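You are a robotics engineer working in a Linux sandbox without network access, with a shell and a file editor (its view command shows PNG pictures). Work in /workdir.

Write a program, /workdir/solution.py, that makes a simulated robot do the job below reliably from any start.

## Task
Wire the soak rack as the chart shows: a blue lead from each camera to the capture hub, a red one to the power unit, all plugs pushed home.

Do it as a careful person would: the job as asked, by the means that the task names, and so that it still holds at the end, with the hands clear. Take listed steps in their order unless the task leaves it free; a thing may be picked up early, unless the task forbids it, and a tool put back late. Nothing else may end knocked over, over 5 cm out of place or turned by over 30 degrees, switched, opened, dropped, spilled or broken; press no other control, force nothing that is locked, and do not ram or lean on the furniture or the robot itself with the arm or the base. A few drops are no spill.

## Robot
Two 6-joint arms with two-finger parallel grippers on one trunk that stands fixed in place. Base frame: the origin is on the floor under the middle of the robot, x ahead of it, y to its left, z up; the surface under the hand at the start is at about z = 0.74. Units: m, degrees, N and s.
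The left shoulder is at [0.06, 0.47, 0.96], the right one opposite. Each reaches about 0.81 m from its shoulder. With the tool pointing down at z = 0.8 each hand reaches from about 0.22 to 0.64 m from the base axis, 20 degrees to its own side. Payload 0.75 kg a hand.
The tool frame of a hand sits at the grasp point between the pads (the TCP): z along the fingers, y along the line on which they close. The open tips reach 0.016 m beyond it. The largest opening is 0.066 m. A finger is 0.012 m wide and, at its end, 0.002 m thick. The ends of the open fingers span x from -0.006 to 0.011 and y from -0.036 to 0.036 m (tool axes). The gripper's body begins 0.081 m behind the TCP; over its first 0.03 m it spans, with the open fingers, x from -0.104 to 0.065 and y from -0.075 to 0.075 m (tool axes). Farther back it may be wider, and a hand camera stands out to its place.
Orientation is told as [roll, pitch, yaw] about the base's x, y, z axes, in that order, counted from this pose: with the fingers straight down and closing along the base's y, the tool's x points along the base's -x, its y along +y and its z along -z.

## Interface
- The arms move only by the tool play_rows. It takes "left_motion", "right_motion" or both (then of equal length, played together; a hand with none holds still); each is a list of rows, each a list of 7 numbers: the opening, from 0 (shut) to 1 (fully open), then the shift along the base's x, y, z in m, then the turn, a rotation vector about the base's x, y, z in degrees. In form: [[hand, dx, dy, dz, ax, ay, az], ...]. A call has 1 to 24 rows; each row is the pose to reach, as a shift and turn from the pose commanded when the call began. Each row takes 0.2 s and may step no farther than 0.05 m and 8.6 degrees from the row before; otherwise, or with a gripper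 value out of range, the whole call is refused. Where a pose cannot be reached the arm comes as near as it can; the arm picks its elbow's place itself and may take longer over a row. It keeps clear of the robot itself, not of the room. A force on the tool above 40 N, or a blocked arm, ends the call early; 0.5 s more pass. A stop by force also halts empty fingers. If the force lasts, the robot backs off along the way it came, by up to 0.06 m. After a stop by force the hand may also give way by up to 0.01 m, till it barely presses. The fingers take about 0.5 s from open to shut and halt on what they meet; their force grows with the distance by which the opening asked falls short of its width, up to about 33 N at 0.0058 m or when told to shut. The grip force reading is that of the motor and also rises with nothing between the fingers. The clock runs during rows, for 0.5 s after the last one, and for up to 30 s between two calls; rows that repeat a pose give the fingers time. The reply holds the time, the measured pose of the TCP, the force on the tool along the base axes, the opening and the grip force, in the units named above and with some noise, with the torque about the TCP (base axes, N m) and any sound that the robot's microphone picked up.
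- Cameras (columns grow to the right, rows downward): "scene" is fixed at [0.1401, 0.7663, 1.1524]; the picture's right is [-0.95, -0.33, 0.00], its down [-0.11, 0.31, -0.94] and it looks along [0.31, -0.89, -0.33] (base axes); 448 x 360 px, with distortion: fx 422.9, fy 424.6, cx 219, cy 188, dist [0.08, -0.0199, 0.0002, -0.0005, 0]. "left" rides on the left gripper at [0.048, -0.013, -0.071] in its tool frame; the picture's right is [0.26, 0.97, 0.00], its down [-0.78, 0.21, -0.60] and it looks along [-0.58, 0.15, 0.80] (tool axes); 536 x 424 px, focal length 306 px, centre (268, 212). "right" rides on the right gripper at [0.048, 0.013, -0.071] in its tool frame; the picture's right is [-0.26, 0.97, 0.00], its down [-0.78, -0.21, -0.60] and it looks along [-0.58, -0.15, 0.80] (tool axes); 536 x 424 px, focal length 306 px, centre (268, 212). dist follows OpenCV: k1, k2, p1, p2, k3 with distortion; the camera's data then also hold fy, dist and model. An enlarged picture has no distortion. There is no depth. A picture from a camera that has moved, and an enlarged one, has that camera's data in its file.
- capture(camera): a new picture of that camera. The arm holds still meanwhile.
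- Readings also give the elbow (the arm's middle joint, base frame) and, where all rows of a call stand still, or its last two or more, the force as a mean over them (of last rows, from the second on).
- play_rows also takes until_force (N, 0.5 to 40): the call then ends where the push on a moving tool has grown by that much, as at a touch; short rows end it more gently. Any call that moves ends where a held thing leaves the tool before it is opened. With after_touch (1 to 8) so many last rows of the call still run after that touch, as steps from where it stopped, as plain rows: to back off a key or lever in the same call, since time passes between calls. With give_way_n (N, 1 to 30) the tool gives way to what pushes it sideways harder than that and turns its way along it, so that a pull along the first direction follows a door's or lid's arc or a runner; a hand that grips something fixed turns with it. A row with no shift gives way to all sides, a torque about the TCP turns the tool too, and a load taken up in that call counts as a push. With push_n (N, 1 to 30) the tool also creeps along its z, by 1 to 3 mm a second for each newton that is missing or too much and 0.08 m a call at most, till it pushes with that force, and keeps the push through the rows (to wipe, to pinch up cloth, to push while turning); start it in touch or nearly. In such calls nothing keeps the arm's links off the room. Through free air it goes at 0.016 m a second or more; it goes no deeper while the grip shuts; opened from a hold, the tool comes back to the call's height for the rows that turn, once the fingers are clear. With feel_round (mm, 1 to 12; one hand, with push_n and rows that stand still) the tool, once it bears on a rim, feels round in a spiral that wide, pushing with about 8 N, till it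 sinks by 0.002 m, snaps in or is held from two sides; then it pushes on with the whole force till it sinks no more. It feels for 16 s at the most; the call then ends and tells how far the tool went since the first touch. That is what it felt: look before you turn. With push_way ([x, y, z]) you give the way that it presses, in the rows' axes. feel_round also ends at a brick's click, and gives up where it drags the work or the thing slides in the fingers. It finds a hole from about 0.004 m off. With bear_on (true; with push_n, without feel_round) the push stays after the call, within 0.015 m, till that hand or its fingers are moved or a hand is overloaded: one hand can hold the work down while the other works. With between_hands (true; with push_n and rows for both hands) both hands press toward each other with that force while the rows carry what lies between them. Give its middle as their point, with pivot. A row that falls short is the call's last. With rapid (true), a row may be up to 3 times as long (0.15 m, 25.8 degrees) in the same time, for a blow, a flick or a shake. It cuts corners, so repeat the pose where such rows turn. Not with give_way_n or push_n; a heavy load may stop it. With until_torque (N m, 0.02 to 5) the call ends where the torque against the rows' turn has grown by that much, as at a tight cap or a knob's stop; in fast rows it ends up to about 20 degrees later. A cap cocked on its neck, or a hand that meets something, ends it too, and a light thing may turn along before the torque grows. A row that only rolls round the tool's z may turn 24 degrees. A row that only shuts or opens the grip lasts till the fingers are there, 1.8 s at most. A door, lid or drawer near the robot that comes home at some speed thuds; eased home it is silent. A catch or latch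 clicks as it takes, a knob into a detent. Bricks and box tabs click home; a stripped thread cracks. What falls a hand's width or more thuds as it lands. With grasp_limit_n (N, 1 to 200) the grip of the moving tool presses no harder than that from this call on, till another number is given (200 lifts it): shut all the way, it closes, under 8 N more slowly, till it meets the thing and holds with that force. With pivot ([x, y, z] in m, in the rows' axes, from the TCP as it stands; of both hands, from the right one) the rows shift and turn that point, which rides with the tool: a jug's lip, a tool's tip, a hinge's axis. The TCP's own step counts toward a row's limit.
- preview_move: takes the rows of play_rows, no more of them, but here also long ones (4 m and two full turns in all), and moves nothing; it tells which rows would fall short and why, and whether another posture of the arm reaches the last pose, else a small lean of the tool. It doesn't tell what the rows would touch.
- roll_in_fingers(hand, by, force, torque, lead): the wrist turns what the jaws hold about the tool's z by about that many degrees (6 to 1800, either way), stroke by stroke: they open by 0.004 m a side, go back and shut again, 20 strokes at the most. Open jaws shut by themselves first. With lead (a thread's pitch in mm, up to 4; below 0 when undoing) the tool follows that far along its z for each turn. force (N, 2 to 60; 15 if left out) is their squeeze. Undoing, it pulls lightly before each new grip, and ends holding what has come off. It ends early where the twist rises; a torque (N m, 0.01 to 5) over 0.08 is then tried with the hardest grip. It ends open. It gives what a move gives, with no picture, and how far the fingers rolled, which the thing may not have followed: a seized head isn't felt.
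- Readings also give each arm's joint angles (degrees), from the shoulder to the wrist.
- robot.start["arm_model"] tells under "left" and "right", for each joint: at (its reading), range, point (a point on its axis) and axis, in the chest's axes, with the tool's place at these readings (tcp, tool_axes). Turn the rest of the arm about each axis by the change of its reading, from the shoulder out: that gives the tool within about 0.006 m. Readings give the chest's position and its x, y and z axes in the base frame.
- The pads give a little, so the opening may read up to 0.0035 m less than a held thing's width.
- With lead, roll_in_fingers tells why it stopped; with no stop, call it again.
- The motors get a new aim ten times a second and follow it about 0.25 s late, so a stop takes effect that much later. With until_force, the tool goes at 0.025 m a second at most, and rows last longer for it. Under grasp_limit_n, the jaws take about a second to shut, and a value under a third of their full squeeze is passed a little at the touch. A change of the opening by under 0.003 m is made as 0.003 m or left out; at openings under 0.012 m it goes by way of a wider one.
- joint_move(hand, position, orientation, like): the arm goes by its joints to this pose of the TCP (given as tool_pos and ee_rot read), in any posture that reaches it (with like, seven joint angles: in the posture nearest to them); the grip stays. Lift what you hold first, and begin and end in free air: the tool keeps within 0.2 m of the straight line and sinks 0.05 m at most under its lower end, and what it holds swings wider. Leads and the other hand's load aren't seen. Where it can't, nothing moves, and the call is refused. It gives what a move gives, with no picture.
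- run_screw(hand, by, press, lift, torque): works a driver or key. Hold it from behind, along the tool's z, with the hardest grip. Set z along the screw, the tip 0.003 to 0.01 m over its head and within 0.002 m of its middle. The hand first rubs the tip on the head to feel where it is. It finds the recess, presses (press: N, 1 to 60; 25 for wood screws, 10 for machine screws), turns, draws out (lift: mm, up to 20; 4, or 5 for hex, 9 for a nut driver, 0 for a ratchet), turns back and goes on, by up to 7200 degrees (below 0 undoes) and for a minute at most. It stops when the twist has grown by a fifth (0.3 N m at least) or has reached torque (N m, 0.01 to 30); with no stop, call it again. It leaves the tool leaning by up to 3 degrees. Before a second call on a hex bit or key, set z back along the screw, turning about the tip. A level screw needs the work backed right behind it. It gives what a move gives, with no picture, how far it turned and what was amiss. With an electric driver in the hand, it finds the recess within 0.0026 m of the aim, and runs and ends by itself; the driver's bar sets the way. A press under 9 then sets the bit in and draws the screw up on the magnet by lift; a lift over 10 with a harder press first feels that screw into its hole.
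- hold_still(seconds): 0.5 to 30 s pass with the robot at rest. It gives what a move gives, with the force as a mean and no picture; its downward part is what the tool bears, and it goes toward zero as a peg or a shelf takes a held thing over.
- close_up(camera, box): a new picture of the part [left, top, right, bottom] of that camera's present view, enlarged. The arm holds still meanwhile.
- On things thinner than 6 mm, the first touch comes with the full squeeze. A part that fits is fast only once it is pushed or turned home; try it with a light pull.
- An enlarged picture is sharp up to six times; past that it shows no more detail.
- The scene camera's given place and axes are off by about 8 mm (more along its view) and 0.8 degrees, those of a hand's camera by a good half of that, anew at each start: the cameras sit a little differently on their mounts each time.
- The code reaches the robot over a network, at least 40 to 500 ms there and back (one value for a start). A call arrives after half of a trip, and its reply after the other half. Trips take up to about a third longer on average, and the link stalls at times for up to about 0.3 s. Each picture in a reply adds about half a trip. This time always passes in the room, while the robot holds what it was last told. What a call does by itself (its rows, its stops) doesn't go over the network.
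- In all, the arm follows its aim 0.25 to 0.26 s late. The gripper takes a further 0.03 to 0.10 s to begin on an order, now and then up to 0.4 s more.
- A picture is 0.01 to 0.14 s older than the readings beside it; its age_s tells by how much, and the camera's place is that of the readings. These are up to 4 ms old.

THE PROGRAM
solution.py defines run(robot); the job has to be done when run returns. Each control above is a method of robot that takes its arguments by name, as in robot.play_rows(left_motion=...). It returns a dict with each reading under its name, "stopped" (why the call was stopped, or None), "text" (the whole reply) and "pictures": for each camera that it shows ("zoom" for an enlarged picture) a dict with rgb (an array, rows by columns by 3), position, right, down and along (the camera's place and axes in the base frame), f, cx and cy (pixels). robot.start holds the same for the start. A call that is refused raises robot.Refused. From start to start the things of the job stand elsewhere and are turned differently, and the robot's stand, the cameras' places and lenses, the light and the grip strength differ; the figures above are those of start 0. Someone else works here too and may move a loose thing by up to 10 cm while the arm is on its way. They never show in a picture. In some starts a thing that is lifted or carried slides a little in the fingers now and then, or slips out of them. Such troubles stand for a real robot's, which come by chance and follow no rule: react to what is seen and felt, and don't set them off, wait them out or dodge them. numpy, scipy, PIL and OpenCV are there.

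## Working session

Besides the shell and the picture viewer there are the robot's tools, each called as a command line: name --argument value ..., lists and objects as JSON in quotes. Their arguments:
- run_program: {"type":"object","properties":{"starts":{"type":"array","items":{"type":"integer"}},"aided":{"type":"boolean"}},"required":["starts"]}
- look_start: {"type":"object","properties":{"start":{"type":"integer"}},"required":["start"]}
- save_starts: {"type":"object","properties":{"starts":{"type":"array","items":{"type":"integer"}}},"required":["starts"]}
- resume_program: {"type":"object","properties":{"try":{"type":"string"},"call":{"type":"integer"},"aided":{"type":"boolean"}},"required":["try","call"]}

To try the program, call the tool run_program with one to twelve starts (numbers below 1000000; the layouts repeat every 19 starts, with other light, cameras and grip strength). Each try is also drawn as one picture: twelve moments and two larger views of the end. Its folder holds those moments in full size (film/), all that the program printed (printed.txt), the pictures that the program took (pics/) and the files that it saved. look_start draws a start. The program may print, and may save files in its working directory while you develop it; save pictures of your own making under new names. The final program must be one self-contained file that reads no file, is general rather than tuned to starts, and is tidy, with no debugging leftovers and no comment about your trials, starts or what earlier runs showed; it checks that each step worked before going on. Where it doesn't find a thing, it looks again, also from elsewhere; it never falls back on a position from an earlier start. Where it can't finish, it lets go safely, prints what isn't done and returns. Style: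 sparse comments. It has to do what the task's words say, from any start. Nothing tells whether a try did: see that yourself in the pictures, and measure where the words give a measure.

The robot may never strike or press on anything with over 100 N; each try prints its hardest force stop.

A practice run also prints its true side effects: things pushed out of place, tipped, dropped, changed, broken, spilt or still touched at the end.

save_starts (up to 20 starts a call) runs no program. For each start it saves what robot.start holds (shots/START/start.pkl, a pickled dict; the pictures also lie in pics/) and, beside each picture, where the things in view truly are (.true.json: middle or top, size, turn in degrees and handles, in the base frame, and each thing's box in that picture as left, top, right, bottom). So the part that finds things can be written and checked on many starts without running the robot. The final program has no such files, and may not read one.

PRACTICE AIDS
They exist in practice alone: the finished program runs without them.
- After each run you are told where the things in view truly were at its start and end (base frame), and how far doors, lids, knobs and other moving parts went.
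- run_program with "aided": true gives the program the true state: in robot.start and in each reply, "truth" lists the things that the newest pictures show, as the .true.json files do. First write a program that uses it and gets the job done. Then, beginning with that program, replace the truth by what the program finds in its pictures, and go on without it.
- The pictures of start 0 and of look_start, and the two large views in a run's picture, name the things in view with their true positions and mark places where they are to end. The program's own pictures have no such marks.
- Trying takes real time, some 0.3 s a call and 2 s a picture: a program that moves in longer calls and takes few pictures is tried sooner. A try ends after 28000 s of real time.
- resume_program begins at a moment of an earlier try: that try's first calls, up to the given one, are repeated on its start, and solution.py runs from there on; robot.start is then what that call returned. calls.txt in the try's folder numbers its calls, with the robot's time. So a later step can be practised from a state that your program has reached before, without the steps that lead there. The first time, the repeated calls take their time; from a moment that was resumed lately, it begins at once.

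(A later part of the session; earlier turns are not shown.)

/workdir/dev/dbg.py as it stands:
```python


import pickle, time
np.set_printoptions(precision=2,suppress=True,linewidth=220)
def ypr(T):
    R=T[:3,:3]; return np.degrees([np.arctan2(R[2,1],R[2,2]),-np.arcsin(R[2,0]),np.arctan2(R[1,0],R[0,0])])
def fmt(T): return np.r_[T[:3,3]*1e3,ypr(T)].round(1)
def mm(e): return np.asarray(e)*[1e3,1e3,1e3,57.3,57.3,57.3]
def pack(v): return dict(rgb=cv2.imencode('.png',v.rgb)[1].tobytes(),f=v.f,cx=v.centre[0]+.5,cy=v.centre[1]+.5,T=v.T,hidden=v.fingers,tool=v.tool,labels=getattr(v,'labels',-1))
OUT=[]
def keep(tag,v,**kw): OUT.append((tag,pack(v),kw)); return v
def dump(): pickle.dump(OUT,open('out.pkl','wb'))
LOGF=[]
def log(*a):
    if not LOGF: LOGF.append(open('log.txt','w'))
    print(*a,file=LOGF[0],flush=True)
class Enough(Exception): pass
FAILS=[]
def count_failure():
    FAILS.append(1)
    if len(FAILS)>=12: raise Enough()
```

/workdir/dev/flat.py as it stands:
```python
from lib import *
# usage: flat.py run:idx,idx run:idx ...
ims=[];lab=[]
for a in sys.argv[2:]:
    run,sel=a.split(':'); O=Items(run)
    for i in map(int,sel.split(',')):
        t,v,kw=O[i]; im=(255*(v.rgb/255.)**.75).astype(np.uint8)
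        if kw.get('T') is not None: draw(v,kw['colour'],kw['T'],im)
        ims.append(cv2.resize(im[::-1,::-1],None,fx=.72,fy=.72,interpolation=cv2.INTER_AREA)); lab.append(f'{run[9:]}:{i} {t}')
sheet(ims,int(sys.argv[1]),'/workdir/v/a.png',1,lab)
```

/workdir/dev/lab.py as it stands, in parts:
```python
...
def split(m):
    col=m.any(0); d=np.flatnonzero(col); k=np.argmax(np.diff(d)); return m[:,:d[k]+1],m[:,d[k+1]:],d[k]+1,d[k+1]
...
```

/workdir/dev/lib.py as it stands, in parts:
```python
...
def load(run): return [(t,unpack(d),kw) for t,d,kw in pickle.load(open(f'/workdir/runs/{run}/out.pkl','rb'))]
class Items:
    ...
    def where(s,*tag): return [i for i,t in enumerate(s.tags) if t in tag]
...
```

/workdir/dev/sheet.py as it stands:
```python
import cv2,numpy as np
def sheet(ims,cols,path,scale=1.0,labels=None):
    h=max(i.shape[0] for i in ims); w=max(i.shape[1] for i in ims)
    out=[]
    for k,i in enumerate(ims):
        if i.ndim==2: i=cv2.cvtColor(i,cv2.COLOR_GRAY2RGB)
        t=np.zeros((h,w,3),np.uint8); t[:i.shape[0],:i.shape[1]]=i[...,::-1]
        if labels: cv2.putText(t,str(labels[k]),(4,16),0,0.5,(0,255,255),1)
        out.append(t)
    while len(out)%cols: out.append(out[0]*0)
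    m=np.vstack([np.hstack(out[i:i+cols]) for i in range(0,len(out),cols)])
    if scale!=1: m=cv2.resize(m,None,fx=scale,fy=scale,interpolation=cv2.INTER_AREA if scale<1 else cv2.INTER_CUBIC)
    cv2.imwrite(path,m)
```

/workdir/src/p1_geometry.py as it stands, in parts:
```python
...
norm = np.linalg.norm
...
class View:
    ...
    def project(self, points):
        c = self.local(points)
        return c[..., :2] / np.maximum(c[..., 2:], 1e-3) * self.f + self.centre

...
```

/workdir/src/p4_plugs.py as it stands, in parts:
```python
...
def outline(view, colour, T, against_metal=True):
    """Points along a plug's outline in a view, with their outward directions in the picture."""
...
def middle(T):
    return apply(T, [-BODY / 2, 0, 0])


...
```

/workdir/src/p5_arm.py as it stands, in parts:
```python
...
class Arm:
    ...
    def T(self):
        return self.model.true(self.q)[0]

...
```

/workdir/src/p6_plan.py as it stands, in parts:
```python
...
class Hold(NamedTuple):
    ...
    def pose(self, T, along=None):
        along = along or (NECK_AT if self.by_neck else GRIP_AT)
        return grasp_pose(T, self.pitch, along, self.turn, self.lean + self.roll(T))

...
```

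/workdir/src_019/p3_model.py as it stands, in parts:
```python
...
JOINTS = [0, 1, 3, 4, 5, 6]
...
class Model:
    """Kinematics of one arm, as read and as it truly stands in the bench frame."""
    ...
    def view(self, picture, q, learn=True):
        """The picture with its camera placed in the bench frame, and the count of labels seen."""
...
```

```bash
cd /workdir/runs; grep -vE "step|push " 021_start32/log.txt | awk '/^==/{p=($0~/blue plug for camera C/)} p' | grep -E "==|FAIL|relay|close|plan|room|leaning|moved" | cut -c1-150 | head -130
```

```text
== blue plug for camera C [-164.4  110.7    4.2    2.4    0.7   44.8] t 905.1 pic 96
  leaning [-144.8  142.4    8.     0.    -0.     0. ] 0.0 0.0
  close [-164.4  110.7    4.2    2.4    0.7   44.8] 0.0 False
  moved blue plug for camera C [-164.4  110.7    4.2    2.4    0.7   44.8] [-105.5  221.9    5.    -0.3   -0.2  165.6] 0.52
  close [-109.4  218.2    6.2   74.1   16.8  166.9] 0.8 True
  room 5.3 7.5 0
  plan False
  relay left -20 180 0 False [-172.9   82.     5.     0.    -0.    30. ]
  closed 0.0084
== blue plug for camera C [-172.9   82.     5.     0.    -0.    30. ] t 1059.3 pic 125
  leaning [-178.1   65.4    8.3  -71.4   -0.5   14.3] 0.96 0.28
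  close [-178.1   65.4    8.3  -71.4   -0.5   14.3] 0.96 False
  room 16.3 19.5 0
  plan False
  relay left -20 0 0 False [-171.   30.    5.    0.   -0.    0.]
  closed 0.0084
== blue plug for camera C [-171.   30.    5.    0.   -0.    0.] t 1114.1 pic 128
  close [-172.7   27.4    8.2  107.8   -0.1    2.8] 0.99 False
  room 21.0 9.6 0
  plan False
  relay left -20 0 0 False [-156.    0.    5.    0.   -0.    0.]
  closed 0.0084
== blue plug for camera C [-156.    0.    5.    0.   -0.    0.] t 1165.9 pic 131
  close [-158.3   -5.     8.4  -57.3   -0.7    0.5] 0.99 True
  room 21.0 9.6 0
  plan False
  relay left -20 0 0 False [-172.3   80.9    5.     0.    -0.    25. ]
  closed 0.0084
== blue plug for camera C [-172.3   80.9    5.     0.    -0.    25. ] t 1227.3 pic 134
  close [-177.2   67.8    8.2  108.    -0.3   19.8] 0.99 True
  room 9.6 18.0 0
  plan False
  relay left -20 0 0 False [-171.   30.    5.    0.   -0.    0.]
  closed 0.0084
== blue plug for camera C [-171.   30.    5.    0.   -0.    0.] t 1277.3 pic 137
  close [-175.2   27.9    7.9  -73.    -0.1    1.5] 0.99 False
  room 20.2 8.6 0
  plan False
  relay left -20 0 0 False [-156.    0.    5.    0.   -0.    0.]
  closed 0.0084
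== blue plug for camera C [-156.    0.    5.    0.   -0.    0.] t 1951.2 pic 209
  close [-157.    -3.6    8.6  -58.    -0.5    0.7] 0.98 True
  room 21.0 10.1 0
  plan False
  relay left -20 0 0 False [-156.   30.    5.    0.   -0.    0.]
  closed 0.0084
== blue plug for camera C [-156.   30.    5.    0.   -0.    0.] t 2006.1 pic 212
  leaning [-164.1   28.6    8.1  -72.9   -0.2   13. ] 0.98 0.53
  close [-164.1   28.6    8.1  -72.9   -0.2   13. ] 0.98 False
  room 19.0 23.0 0
  plan False
  relay left -20 0 0 False [-171.  -15.    5.    0.   -0.    0.]
  closed 0.0084
== blue plug for camera C [-171.  -15.    5.    0.   -0.    0.] t 2056.4 pic 215
  close [-172.   -21.4    8.2  -55.9   -0.8  -13.1] 0.99 True
  room 21.0 11.0 0
  plan False
  relay left -20 0 0 False [-172.3   20.9    5.     0.    -0.    25. ]
  closed 0.0084
== blue plug for camera C [-172.3   20.9    5.     0.    -0.    25. ] t 2107.8 pic 218
  close [-169.    11.9    8.6  -53.2   -0.5   13.9] 1.0 True
  room 21.0 10.5 0
  plan ('right', np.float64(-42.527451849913604))
  closed 0.0084
  FAILED the fingers closed to 8 mm
== blue plug for camera C [-168.6   13.9    5.     0.    -0.    14. ] t 2140.4 pic 221
  close [-167.     8.4    7.9  -73.1   -0.1   11.8] 1.0 True
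  room 21.0 9.1 1
  plan False
  relay left -20 0 0 True [-187.3   80.9    5.     0.    -0.    25. ]
  closed 0.0052
== blue plug for camera C [-187.3   80.9    5.     0.    -0.    25. ] t 2183.5 pic 225
  close [-192.5   71.8    7.8  -70.2   -0.6   17.2] 0.98 True
  room 5.0 14.1 0
  plan False
  relay left -20 0 0 False [-186.   30.    5.    0.   -0.    0.]
  closed 0.0084
== blue plug for camera C [-186.   30.    5.    0.   -0.    0.] t 2281.1 pic 243
  close [-186.    28.6    7.8  -73.6    0.     5.3] 0.98 False
  room 13.5 8.1 0
  plan False
  relay left -20 0 0 False [-171.    0.    5.    0.   -0.    0.]
  closed 0.0084
== blue plug for camera C [-171.    0.    5.    0.   -0.    0.] t 2327.7 pic 246
  close [-173.    -2.3    7.8  105.    -0.4    0.6] 0.99 True
  room 20.9 9.1 0
  plan False
  relay right -20 0 0 False [-157.3  -24.1    5.     0.    -0.    25. ]
  closed 0.0084
== blue plug for camera C [-157.3  -24.1    5.     0.    -0.    25. ] t 2374.3 pic 249
  close [-154.3  -28.6    8.5  -53.    -0.2    4.5] 1.0 True
  room 15.7 7.6 0
  plan ('right', np.float64(-38.157336421609735))
  closed 0.0172
  FAILED the fingers closed to 17 mm
== blue plug for camera C [-154.6  -31.     5.     0.    -0.     4.2] t 2399.9 pic 252
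  close [-154.   -30.4    8.6  -57.2   -0.6    2.3] 0.98 True
  room 16.0 7.6 1
  plan False
  relay left -20 0 0 True [-186.   45.    5.    0.   -0.    0.]
  closed 0.0048
== blue plug for camera C [-186.   45.    5.    0.   -0.    0.] t 2447.0 pic 256
  leaning [-192.5   47.3    7.8  -73.2   -0.    13. ] 0.98 0.61
  close [-192.5   47.3    7.8  -73.2   -0.    13. ] 0.98 False
  room 5.0 5.6 0
  plan False
  relay left -20 0 0 False [-171.   15.    5.    0.   -0.    0.]
  closed 0.0084
== blue plug for camera C [-171.   15.    5.    0.   -0.    0.] t 2501.3 pic 259
  close [-179.    16.7    8.1  106.3    0.    18.9] 0.98 True
  room 11.5 6.1 0
  plan False
  relay left -20 0 0 False [-157.3   -9.1    5.     0.    -0.    25. ]
  closed 0.0084
```

```bash
cd /workdir/dev; python3 - <<'E'
from lib import *
for r in ('021_start32','021_start23'):
    O=Items(r); print(r,O.where('survey')[24:], O.where('mark'))
E
python3 flat.py 5 021_start32:122,123,125,126,128,129,131,132,134,135,218,219,220,249,251 021_start23:176,177,190,191,192,194,195,197,198,200; grep -n -A22 "== blue plug for hub port 3" ../runs/021_start23/log.txt | grep -v step | tail -60 | cut -c1-150
```

```text
021_start32 [98, 99, 100, 101, 102, 103, 104, 105, 106, 107, 108, 109, 110, 111, 112, 113, 114, 115, 116, 117, 118, 119, 120, 121, 278, 279, 280, 281, 282, 283, 284, 285, 286, 287, 288, 289] [12, 67, 277]
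021_start23 [139, 140, 141, 142, 143, 144, 145, 146, 147, 148, 149, 150, 178, 179, 180, 181, 182, 183, 184, 185, 186, 187, 188, 189, 202, 203, 204, 205, 206, 207, 208, 209, 210, 211, 212, 213, 222, 223, 224, 225, 226, 227, 228, 229, 230, 231, 232, 233, 238, 239, 240, 241, 242, 243, 244, 245, 246, 247, 248, 249, 250, 251, 252, 253, 254, 255, 256, 257, 258, 259, 260, 261, 353, 354, 355, 356, 357, 358, 359, 360, 361, 362, 363, 364, 365, 366, 367, 368, 369, 370, 371, 372, 373, 374, 375, 376, 411, 412, 413, 414, 415, 416, 417, 418, 419, 420, 421, 422] [12, 81, 410]
636-  home [ 0.7  0.1  0.2 -0.1 -0.1 -0.2] 0.99
637-  home [ 0.3  0.3 -0.1 -0.6  0.2 -0.2] 1.0
638-  home [ 0.9 -0.   0.1  0.2 -0.1 -0.3] 1.0
639-  home [ 0.7 -0.  -0.1 -0.  -0.1 -0.7] 0.97
640-  home [ 0.7 -0.1 -0.1  0.  -0.1 -0.1] 0.99
641-  home [ 0.6 -0.  -0.1 -0.  -0.1 -0.7] 0.98
642-  home [ 0.5 -0.  -0.2 -0.1 -0.1 -0.7] 0.99
--
702:== blue plug for hub port 3 [-112.3  290.9    5.     0.    -0.    25. ] t 2751.4 pic 318
703-  leaning [-111.8  283.1    6.    91.5   -0.1  -11.6] 0.96 0.1
704-  close [-111.8  283.1    6.    91.5   -0.1  -11.6] 0.96 False
705-  room 20.0 7.0 0
706-  plan False
707-  relay left -10 0 0 False [-156.  360.    5.    0.   -0.    0.]
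708-  grip -14 30 20.0
709-  hover [ 0.5  1.6  0.1 -0.7  0.   0.8] 0.97
710-  at [-0.92 -0.   -0.   -0.17  0.09  0.03] 0
711-  closed 0.0085
712:== blue plug for hub port 3 [-156.  360.    5.    0.   -0.    0.] t 2789.9 pic 321
713-  close [-183.4  355.5    3.8   89.8   -4.  -156.5] 0.83 False
714-  room 5.1 16.7 0
715-  plan False
716-  relay left -10 0 0 False [-111.  360.    5.    0.   -0.    0.]
717-  grip -18 30 5.1
718-  hover [ 2.4  2.6 -0.7  0.5 -0.1 -2.1] 0.76
719-  at [ 0.73 -0.08 -0.29  0.16  0.16 -0.03] 0
720-  closed 0.0085
721:== blue plug for hub port 3 [-111.  360.    5.    0.   -0.    0.] t 2837.6 pic 324
722-  close [-136.9  366.5    5.2    2.3    1.6  154.4] 0.93 True
723-  room 10.4 5.5 0
724-  plan ('left', np.float64(-13.385727528120272))
725-  grip -14 30 10.4
726-  hover [ -0.3   1.1   4.3 -56.8  -1.9   0.3] 0.99
727-  FAILED a pose is out of the left arm's reach
728:== blue plug for hub port 3 [-137.1  365.7    9.5  -54.6   -0.2  154.7] t 2853.9 pic 327
729-  close [-137.1  365.9    9.    -2.1   -0.9  154.9] 0.89 True
730-  room 10.9 12.5 1
731-  plan False
732-  relay left -10 0 0 True [-111.  315.    5.    0.   -0.    0.]
733-  grip -37 16 12.5
734-  hover [ -0.4   0.3   0.7 -52.3   0.9  -0.1] 0.99
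735-  at [-0.12 -0.55  0.42 -0.03 -0.08 -0.11] 0
736-  closed 0.0047
737:== blue plug for hub port 3 [-111.  315.    5.    0.   -0.    0.] t 2909.3 pic 331
738-  close [-107.4  328.     8.4   34.3    2.     1.6] 0.99 True
739-  room 21.0 6.0 0
740-  plan ('left', np.float64(-19.953041789596966))
741-  grip -14 30 21.0
742-  hover [-0.2 -0.   0.5  1.5  1.  -0.3] 1.0
743-  at [-0.37  0.83 -0.4  -0.01  0.31  0.35] 25.886336272249622
744-  closed 0.0149
745-  held [-0.3  0.1 -1.8 -0.3 -0.5  1. ] 0.99 labels 3 play [-0.  0.  0.  0. -0.  0.] tip in plug [-13.3   -0.2    1.71]
746-  lined [28.88 -0.43  2.85  0.15  0.28 -1.19] 14
753-    push 3 [ 3.66 -1.09 -0.32] [0.08 0.01 0.04] [-12.3, 2.5, 4.2] False
754-    push 6.5 [ 5.25 -1.01 -0.33] [ 0.26  0.02 -0.29] [-23.3, 6.0, 6.8] False
755-       ['heard: snap']
756-    push 10 [ 9.65 -0.65 -0.33] [ 0.45  0.5  -0.1 ] [-16.2, 0.4, 5.4] True
757-    push 10 [ 9.71 -0.72 -0.43] [ 0.44  0.09 -0.02] [-30.4, 6.1, 4.9] True
758-    slack [ 9.31 -0.79 -0.15]
759-  home [ 0.5 -0.1 -0.1 -0.3  0.3 -0.1] 1.0
```

View /workdir/v/a.png

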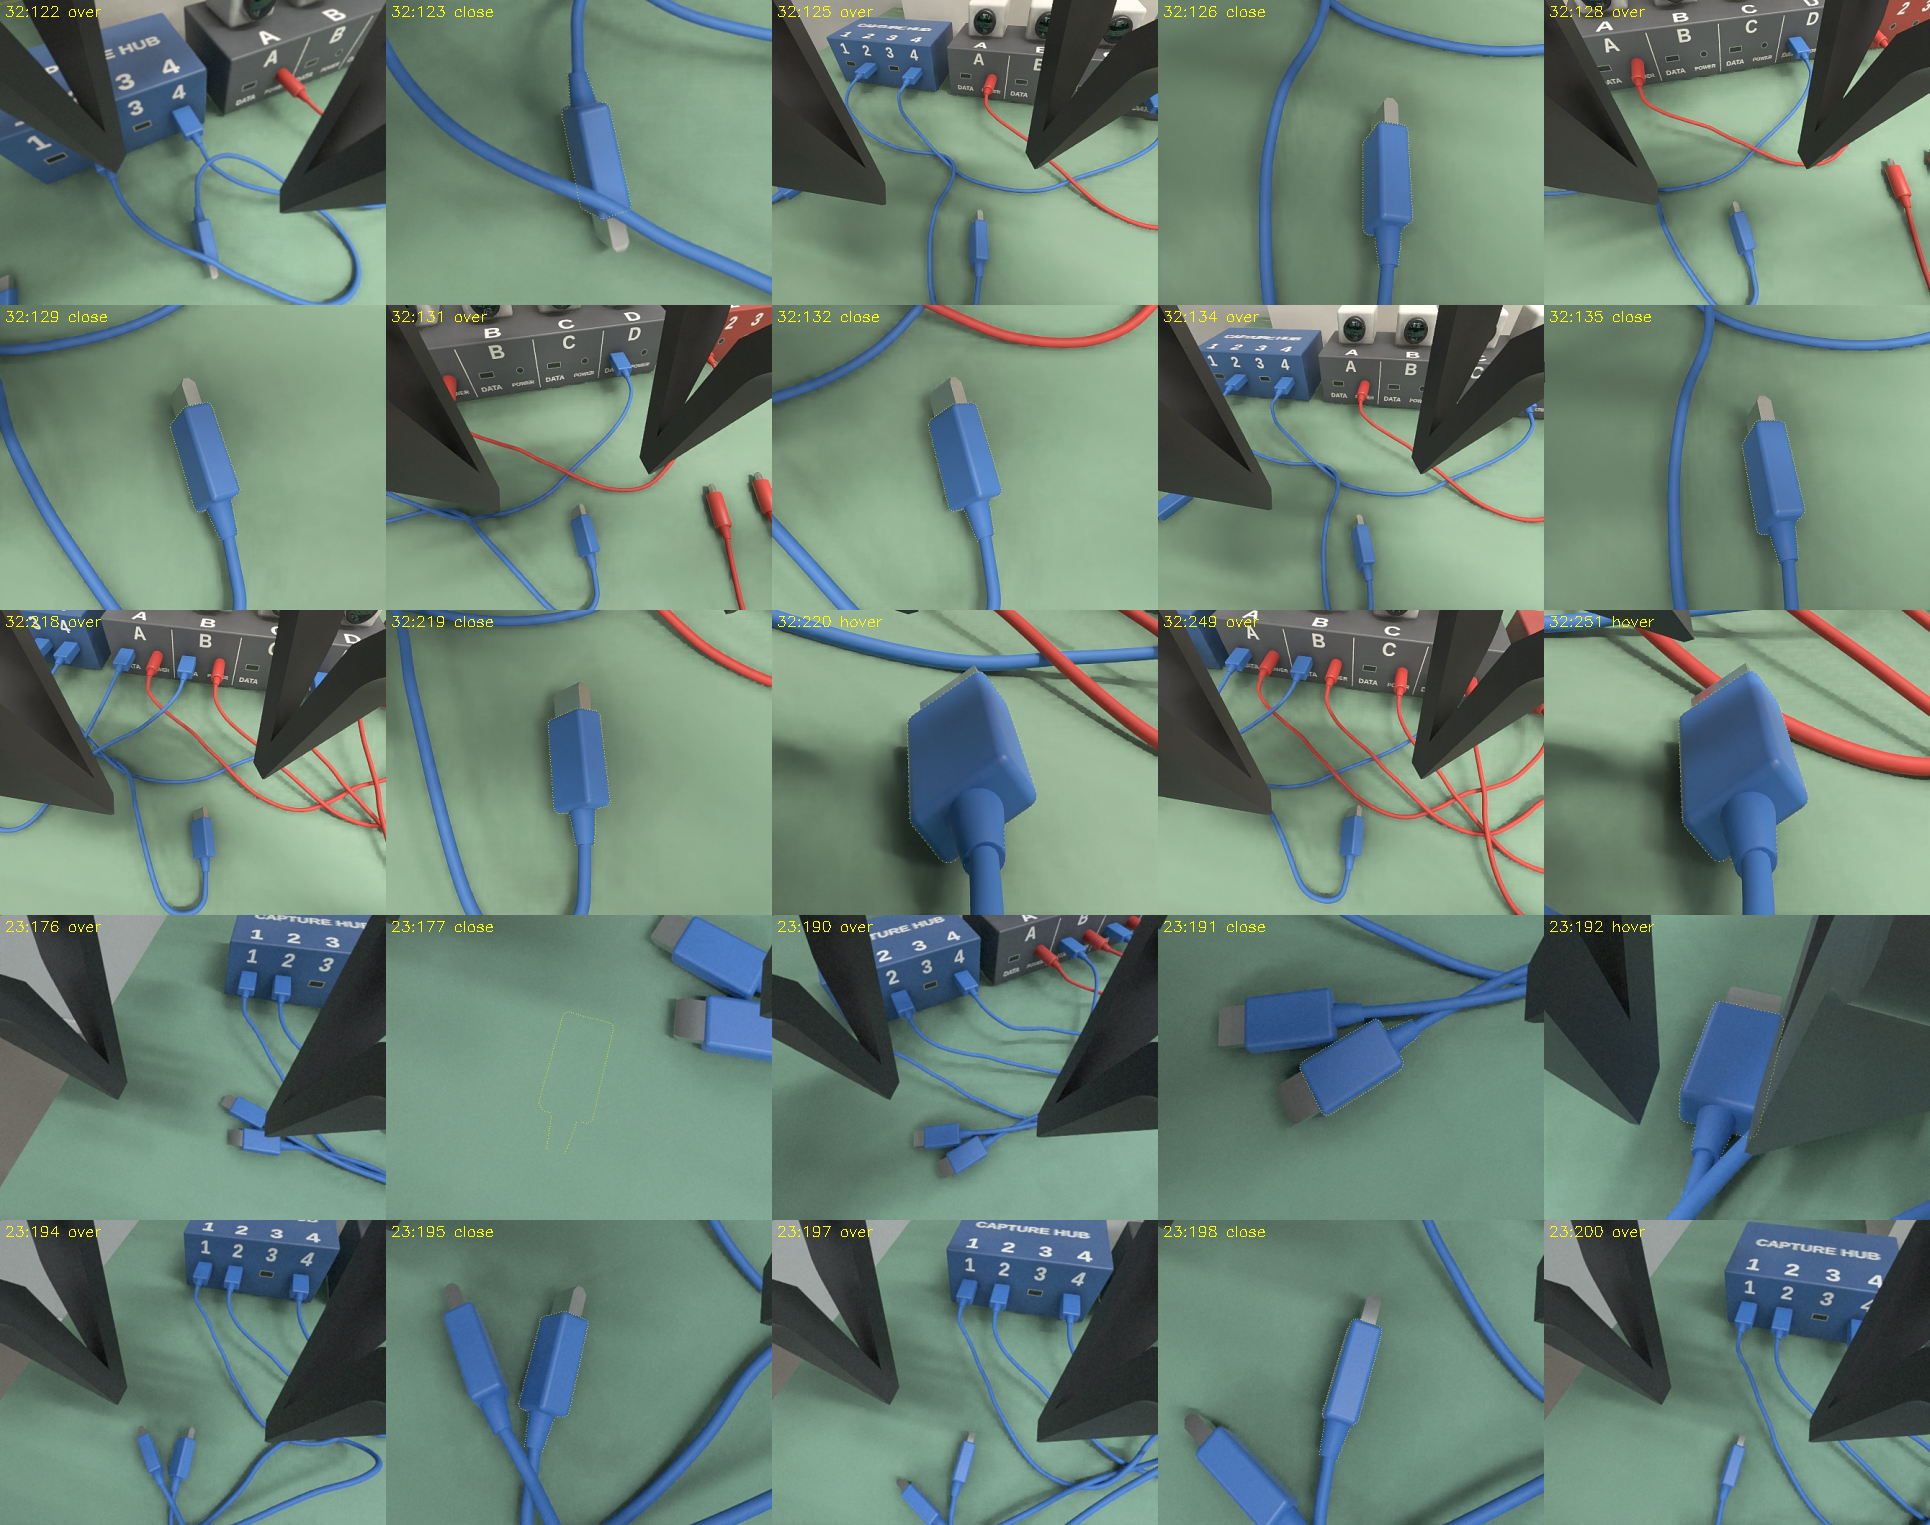

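```bash
cd /workdir/dev; python3 - <<'E'
from lib import *
ims=[];lab=[]
for r in ('021_start32','021_start23','019_start11','021_start20','021_start21'):
    O=Items(r)
    for i in O.where('neck')[:4]:
        t,v,kw=O[i]; im=(255*(v.rgb/255.)**.6).astype(np.uint8)
        c=v.project(middle(kw['T'])).astype(int); 
        k=3; x0,y0=np.clip(c-[70,60],0,[536-140,424-120]); sub=cv2.resize(im[y0:y0+120,x0:x0+140],None,fx=k,fy=k,interpolation=cv2.INTER_CUBIC)
        p,n=outline(v,kw['colour'],kw['T'])
        for x,y in (v.project(p)-[x0,y0]+.5)*k: cv2.circle(sub,(int(x),int(y)),0,(255,255,0))
        ims.append(sub[::-1,::-1]); lab.append(f'{r[9:]}:{i}')
sheet(ims,4,'/workdir/v/a.png',1,lab)
E
cat > t41.py <<'E'
from lib import *
import json
from PIL import Image
for s,f in ((22,'023_right'),(24,'025_right')):
    d=f'/workdir/runs/021_start{s}/pics/'+f
    print(json.load(open(d+'.json')))
E
python3 t41.py
```

```text
{'position': [0.3354, -0.1341, 1.0096], 'right': [0.2588, 0.9657, 0.0194], 'down': [0.7652, -0.2173, 0.606], 'along': [0.5895, -0.142, -0.7952], 'f': 306.5, 'cx': 268.0, 'cy': 212.0, 'age_s': 0.103}
{'position': [0.3407, -0.1382, 1.0037], 'right': [0.2615, 0.9649, 0.0248], 'down': [0.7627, -0.2223, 0.6074], 'along': [0.5916, -0.1398, -0.794], 'f': 306.5, 'cx': 268.0, 'cy': 212.0, 'age_s': 0.022}
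```

View /workdir/v/a.png

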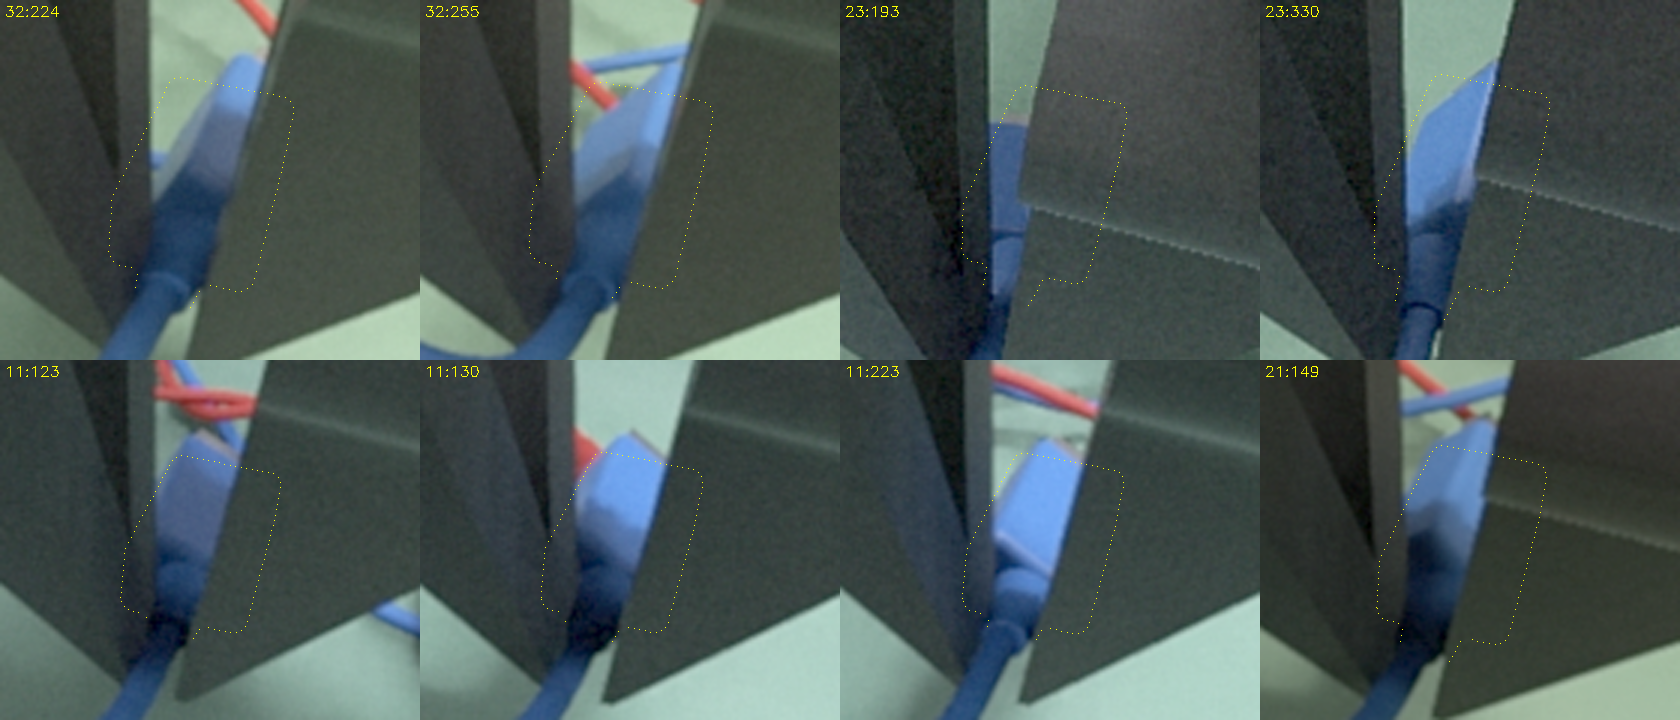

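View /workdir/runs/021_start22/film.png

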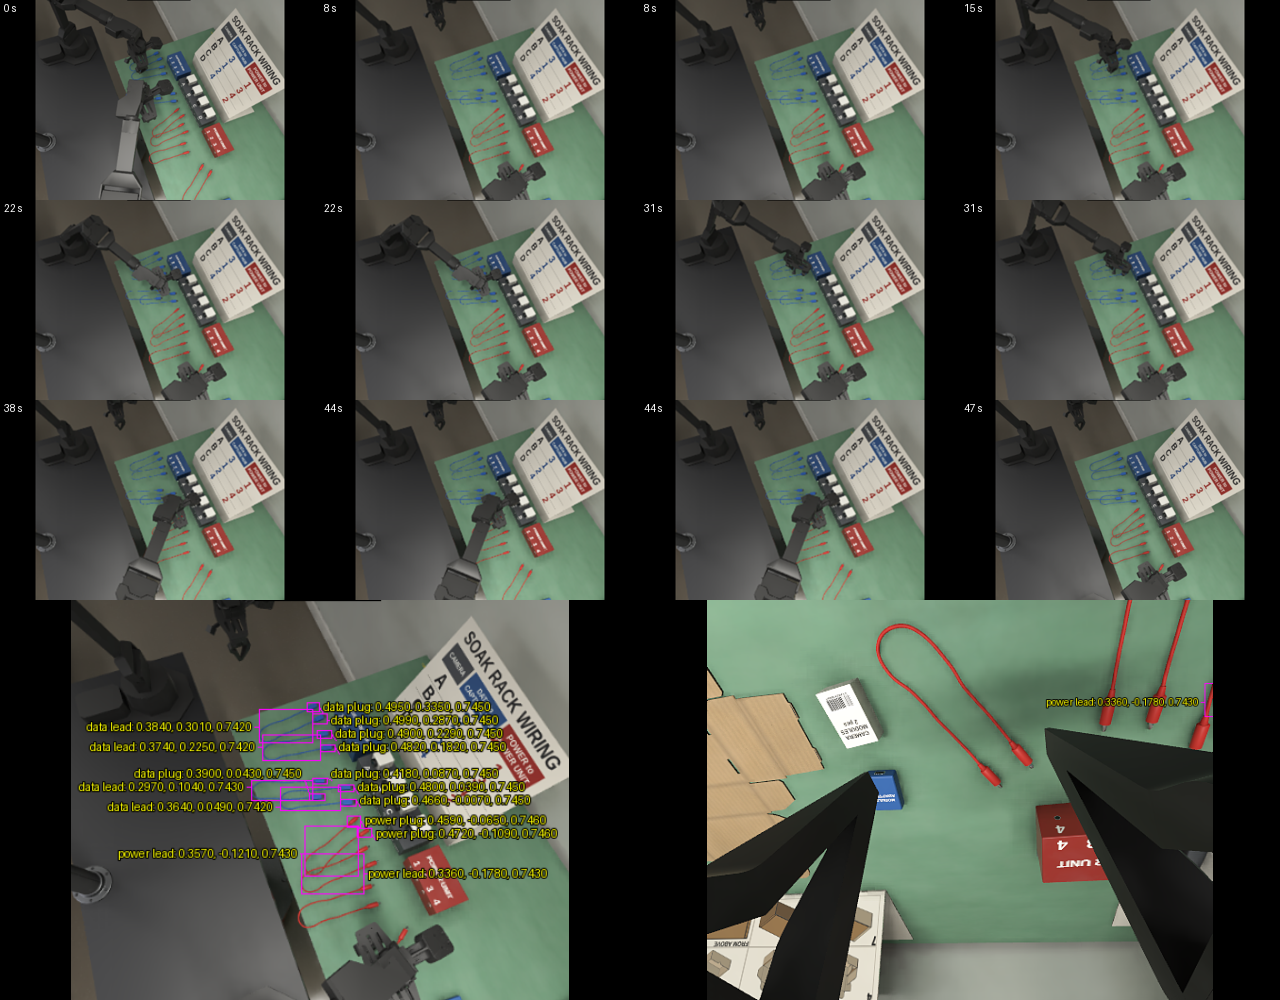

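```bash
cd /workdir/dev; cat > t41.py <<'E'
from lib import *
import json
from PIL import Image
ims=[]
for s,f in ((22,'023_right'),(24,'025_right')):
    d=f'/workdir/runs/021_start{s}/pics/'+f
    pic=json.load(open(d+'.json')); pic['rgb']=np.array(Image.open(d+'.png').convert('RGB')); ims.append(pic['rgb'][::-1,::-1])
    st=pickle.load(open(f'/workdir/shots/{s}/start.pkl','rb'))
    m=Model(st,'right'); q=np.radians(st['right_joint angles'])[JOINTS]
    for x in (0.54,0.48,0.60):
        row=[]
        for y in np.arange(-4,5)*0.05:
            m.bench=pose(None,[-x,-y,-0.74]); row.append(m.view(pic,q,learn=False).labels)
        print(s,x,row)
sheet(ims,2,'/workdir/v/a.png',1.5,['22','24'])
E
echo ok
```

```text
ok
```

save_starts --starts '[22,24,32,23]'

```text
shots/22: start.pkl, pics/000_scene.true.json, pics/000_right.true.json, pics/000_left.true.json
shots/24: start.pkl, pics/000_scene.true.json, pics/000_right.true.json, pics/000_left.true.json
shots/32: start.pkl, pics/000_scene.true.json, pics/000_right.true.json, pics/000_left.true.json
shots/23: start.pkl, pics/000_scene.true.json, pics/000_right.true.json, pics/000_left.true.json
```

```bash
cd /workdir/dev; python3 t41.py
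```

```text
22 0.54 [0, 1, 6, 6, 3, 3, 0, 0, 0]
22 0.48 [0, 0, 0, 6, 0, 0, 0, 0, 0]
22 0.6 [0, 0, 0, 6, 0, 0, 0, 0, 0]
24 0.54 [1, 7, 7, 0, 2, 0, 0, 0, 0]
24 0.48 [0, 0, 7, 0, 0, 0, 0, 0, 0]
24 0.6 [7, 7, 7, 2, 2, 0, 0, 0, 0]
```

View /workdir/v/a.png

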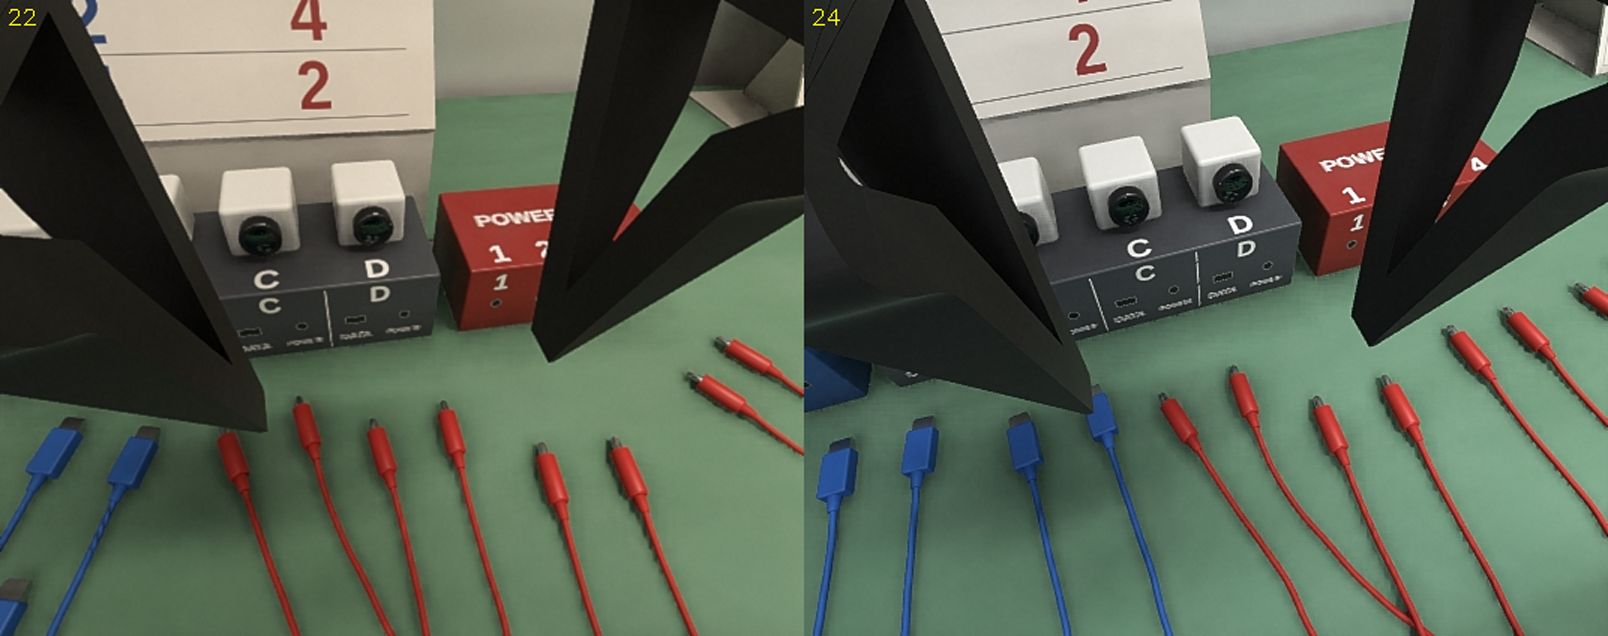

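```bash
cd /workdir/dev; cat > t42.py <<'E'
from lib import *
import json,os
from PIL import Image
for d in sorted(glob.glob('/workdir/runs/02[1]_*')+glob.glob('/workdir/runs/019_*')):
    s=int(d.split('start')[1])
    st=pickle.load(open(f'/workdir/shots/{s%19}/start.pkl','rb'))
    out=[]
    for side in ('left','right'):
        F=[f for f in sorted(glob.glob(f'{d}/pics/*_{side}.json')) if '000_' not in f]
        if not F: continue
        f=F[0]; pic=json.load(open(f)); 
        if not os.path.exists(f[:-4]+'png'): continue
        pic['rgb']=np.array(Image.open(f[:-4]+'png').convert('RGB'))
        m=Model(st,side); q=np.radians(st[side+'_joint angles'])[JOINTS]
        res={}
        for x,y in itertools.product((0.54,),np.arange(-4,5)*0.05):
            m.bench=pose(None,[-x,-y,-0.74]); v=m.view(pic,q,learn=False); res[x,y]=(v.labels,v.T[:3,3])
        n,p=max(res.values(),key=lambda r:r[0]); wrong=max([k for k,t in res.values() if norm(t-p)>0.02]+[0])
        out.append((side,n,wrong))
    print(d[-12:],out,flush=True)
E
python3 t42.py
```

```text
/019_start10 [('left', 13, 3), ('right', 15, 3)]
/019_start11 [('left', 12, 2), ('right', 11, 5)]
/019_start12 [('left', 13, 2), ('right', 13, 0)]
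/019_start15 [('left', 13, 2), ('right', 15, 4)]
/019_start16 [('left', 13, 1), ('right', 13, 3)]
/019_start18 [('left', 10, 0), ('right', 13, 0)]
s/019_start7 [('left', 12, 2), ('right', 13, 5)]
s/019_start8 [('left', 12, 2), ('right', 13, 3)]
/021_start19 [('left', 10, 2), ('right', 11, 0)]
/021_start20 [('left', 12, 0), ('right', 12, 2)]
/021_start21 [('left', 9, 2), ('right', 14, 3)]
/021_start22 [('left', 10, 2), ('right', 6, 3)]
/021_start23 [('left', 10, 1), ('right', 14, 5)]
/021_start24 [('left', 10, 2), ('right', 7, 2)]
/021_start25 [('left', 10, 1), ('right', 9, 3)]
/021_start28 [('left', 13, 2), ('right', 16, 5)]
/021_start32 [('left', 13, 2), ('right', 12, 2)]
/021_start33 [('left', 10, 1), ('right', 10, 4)]
```

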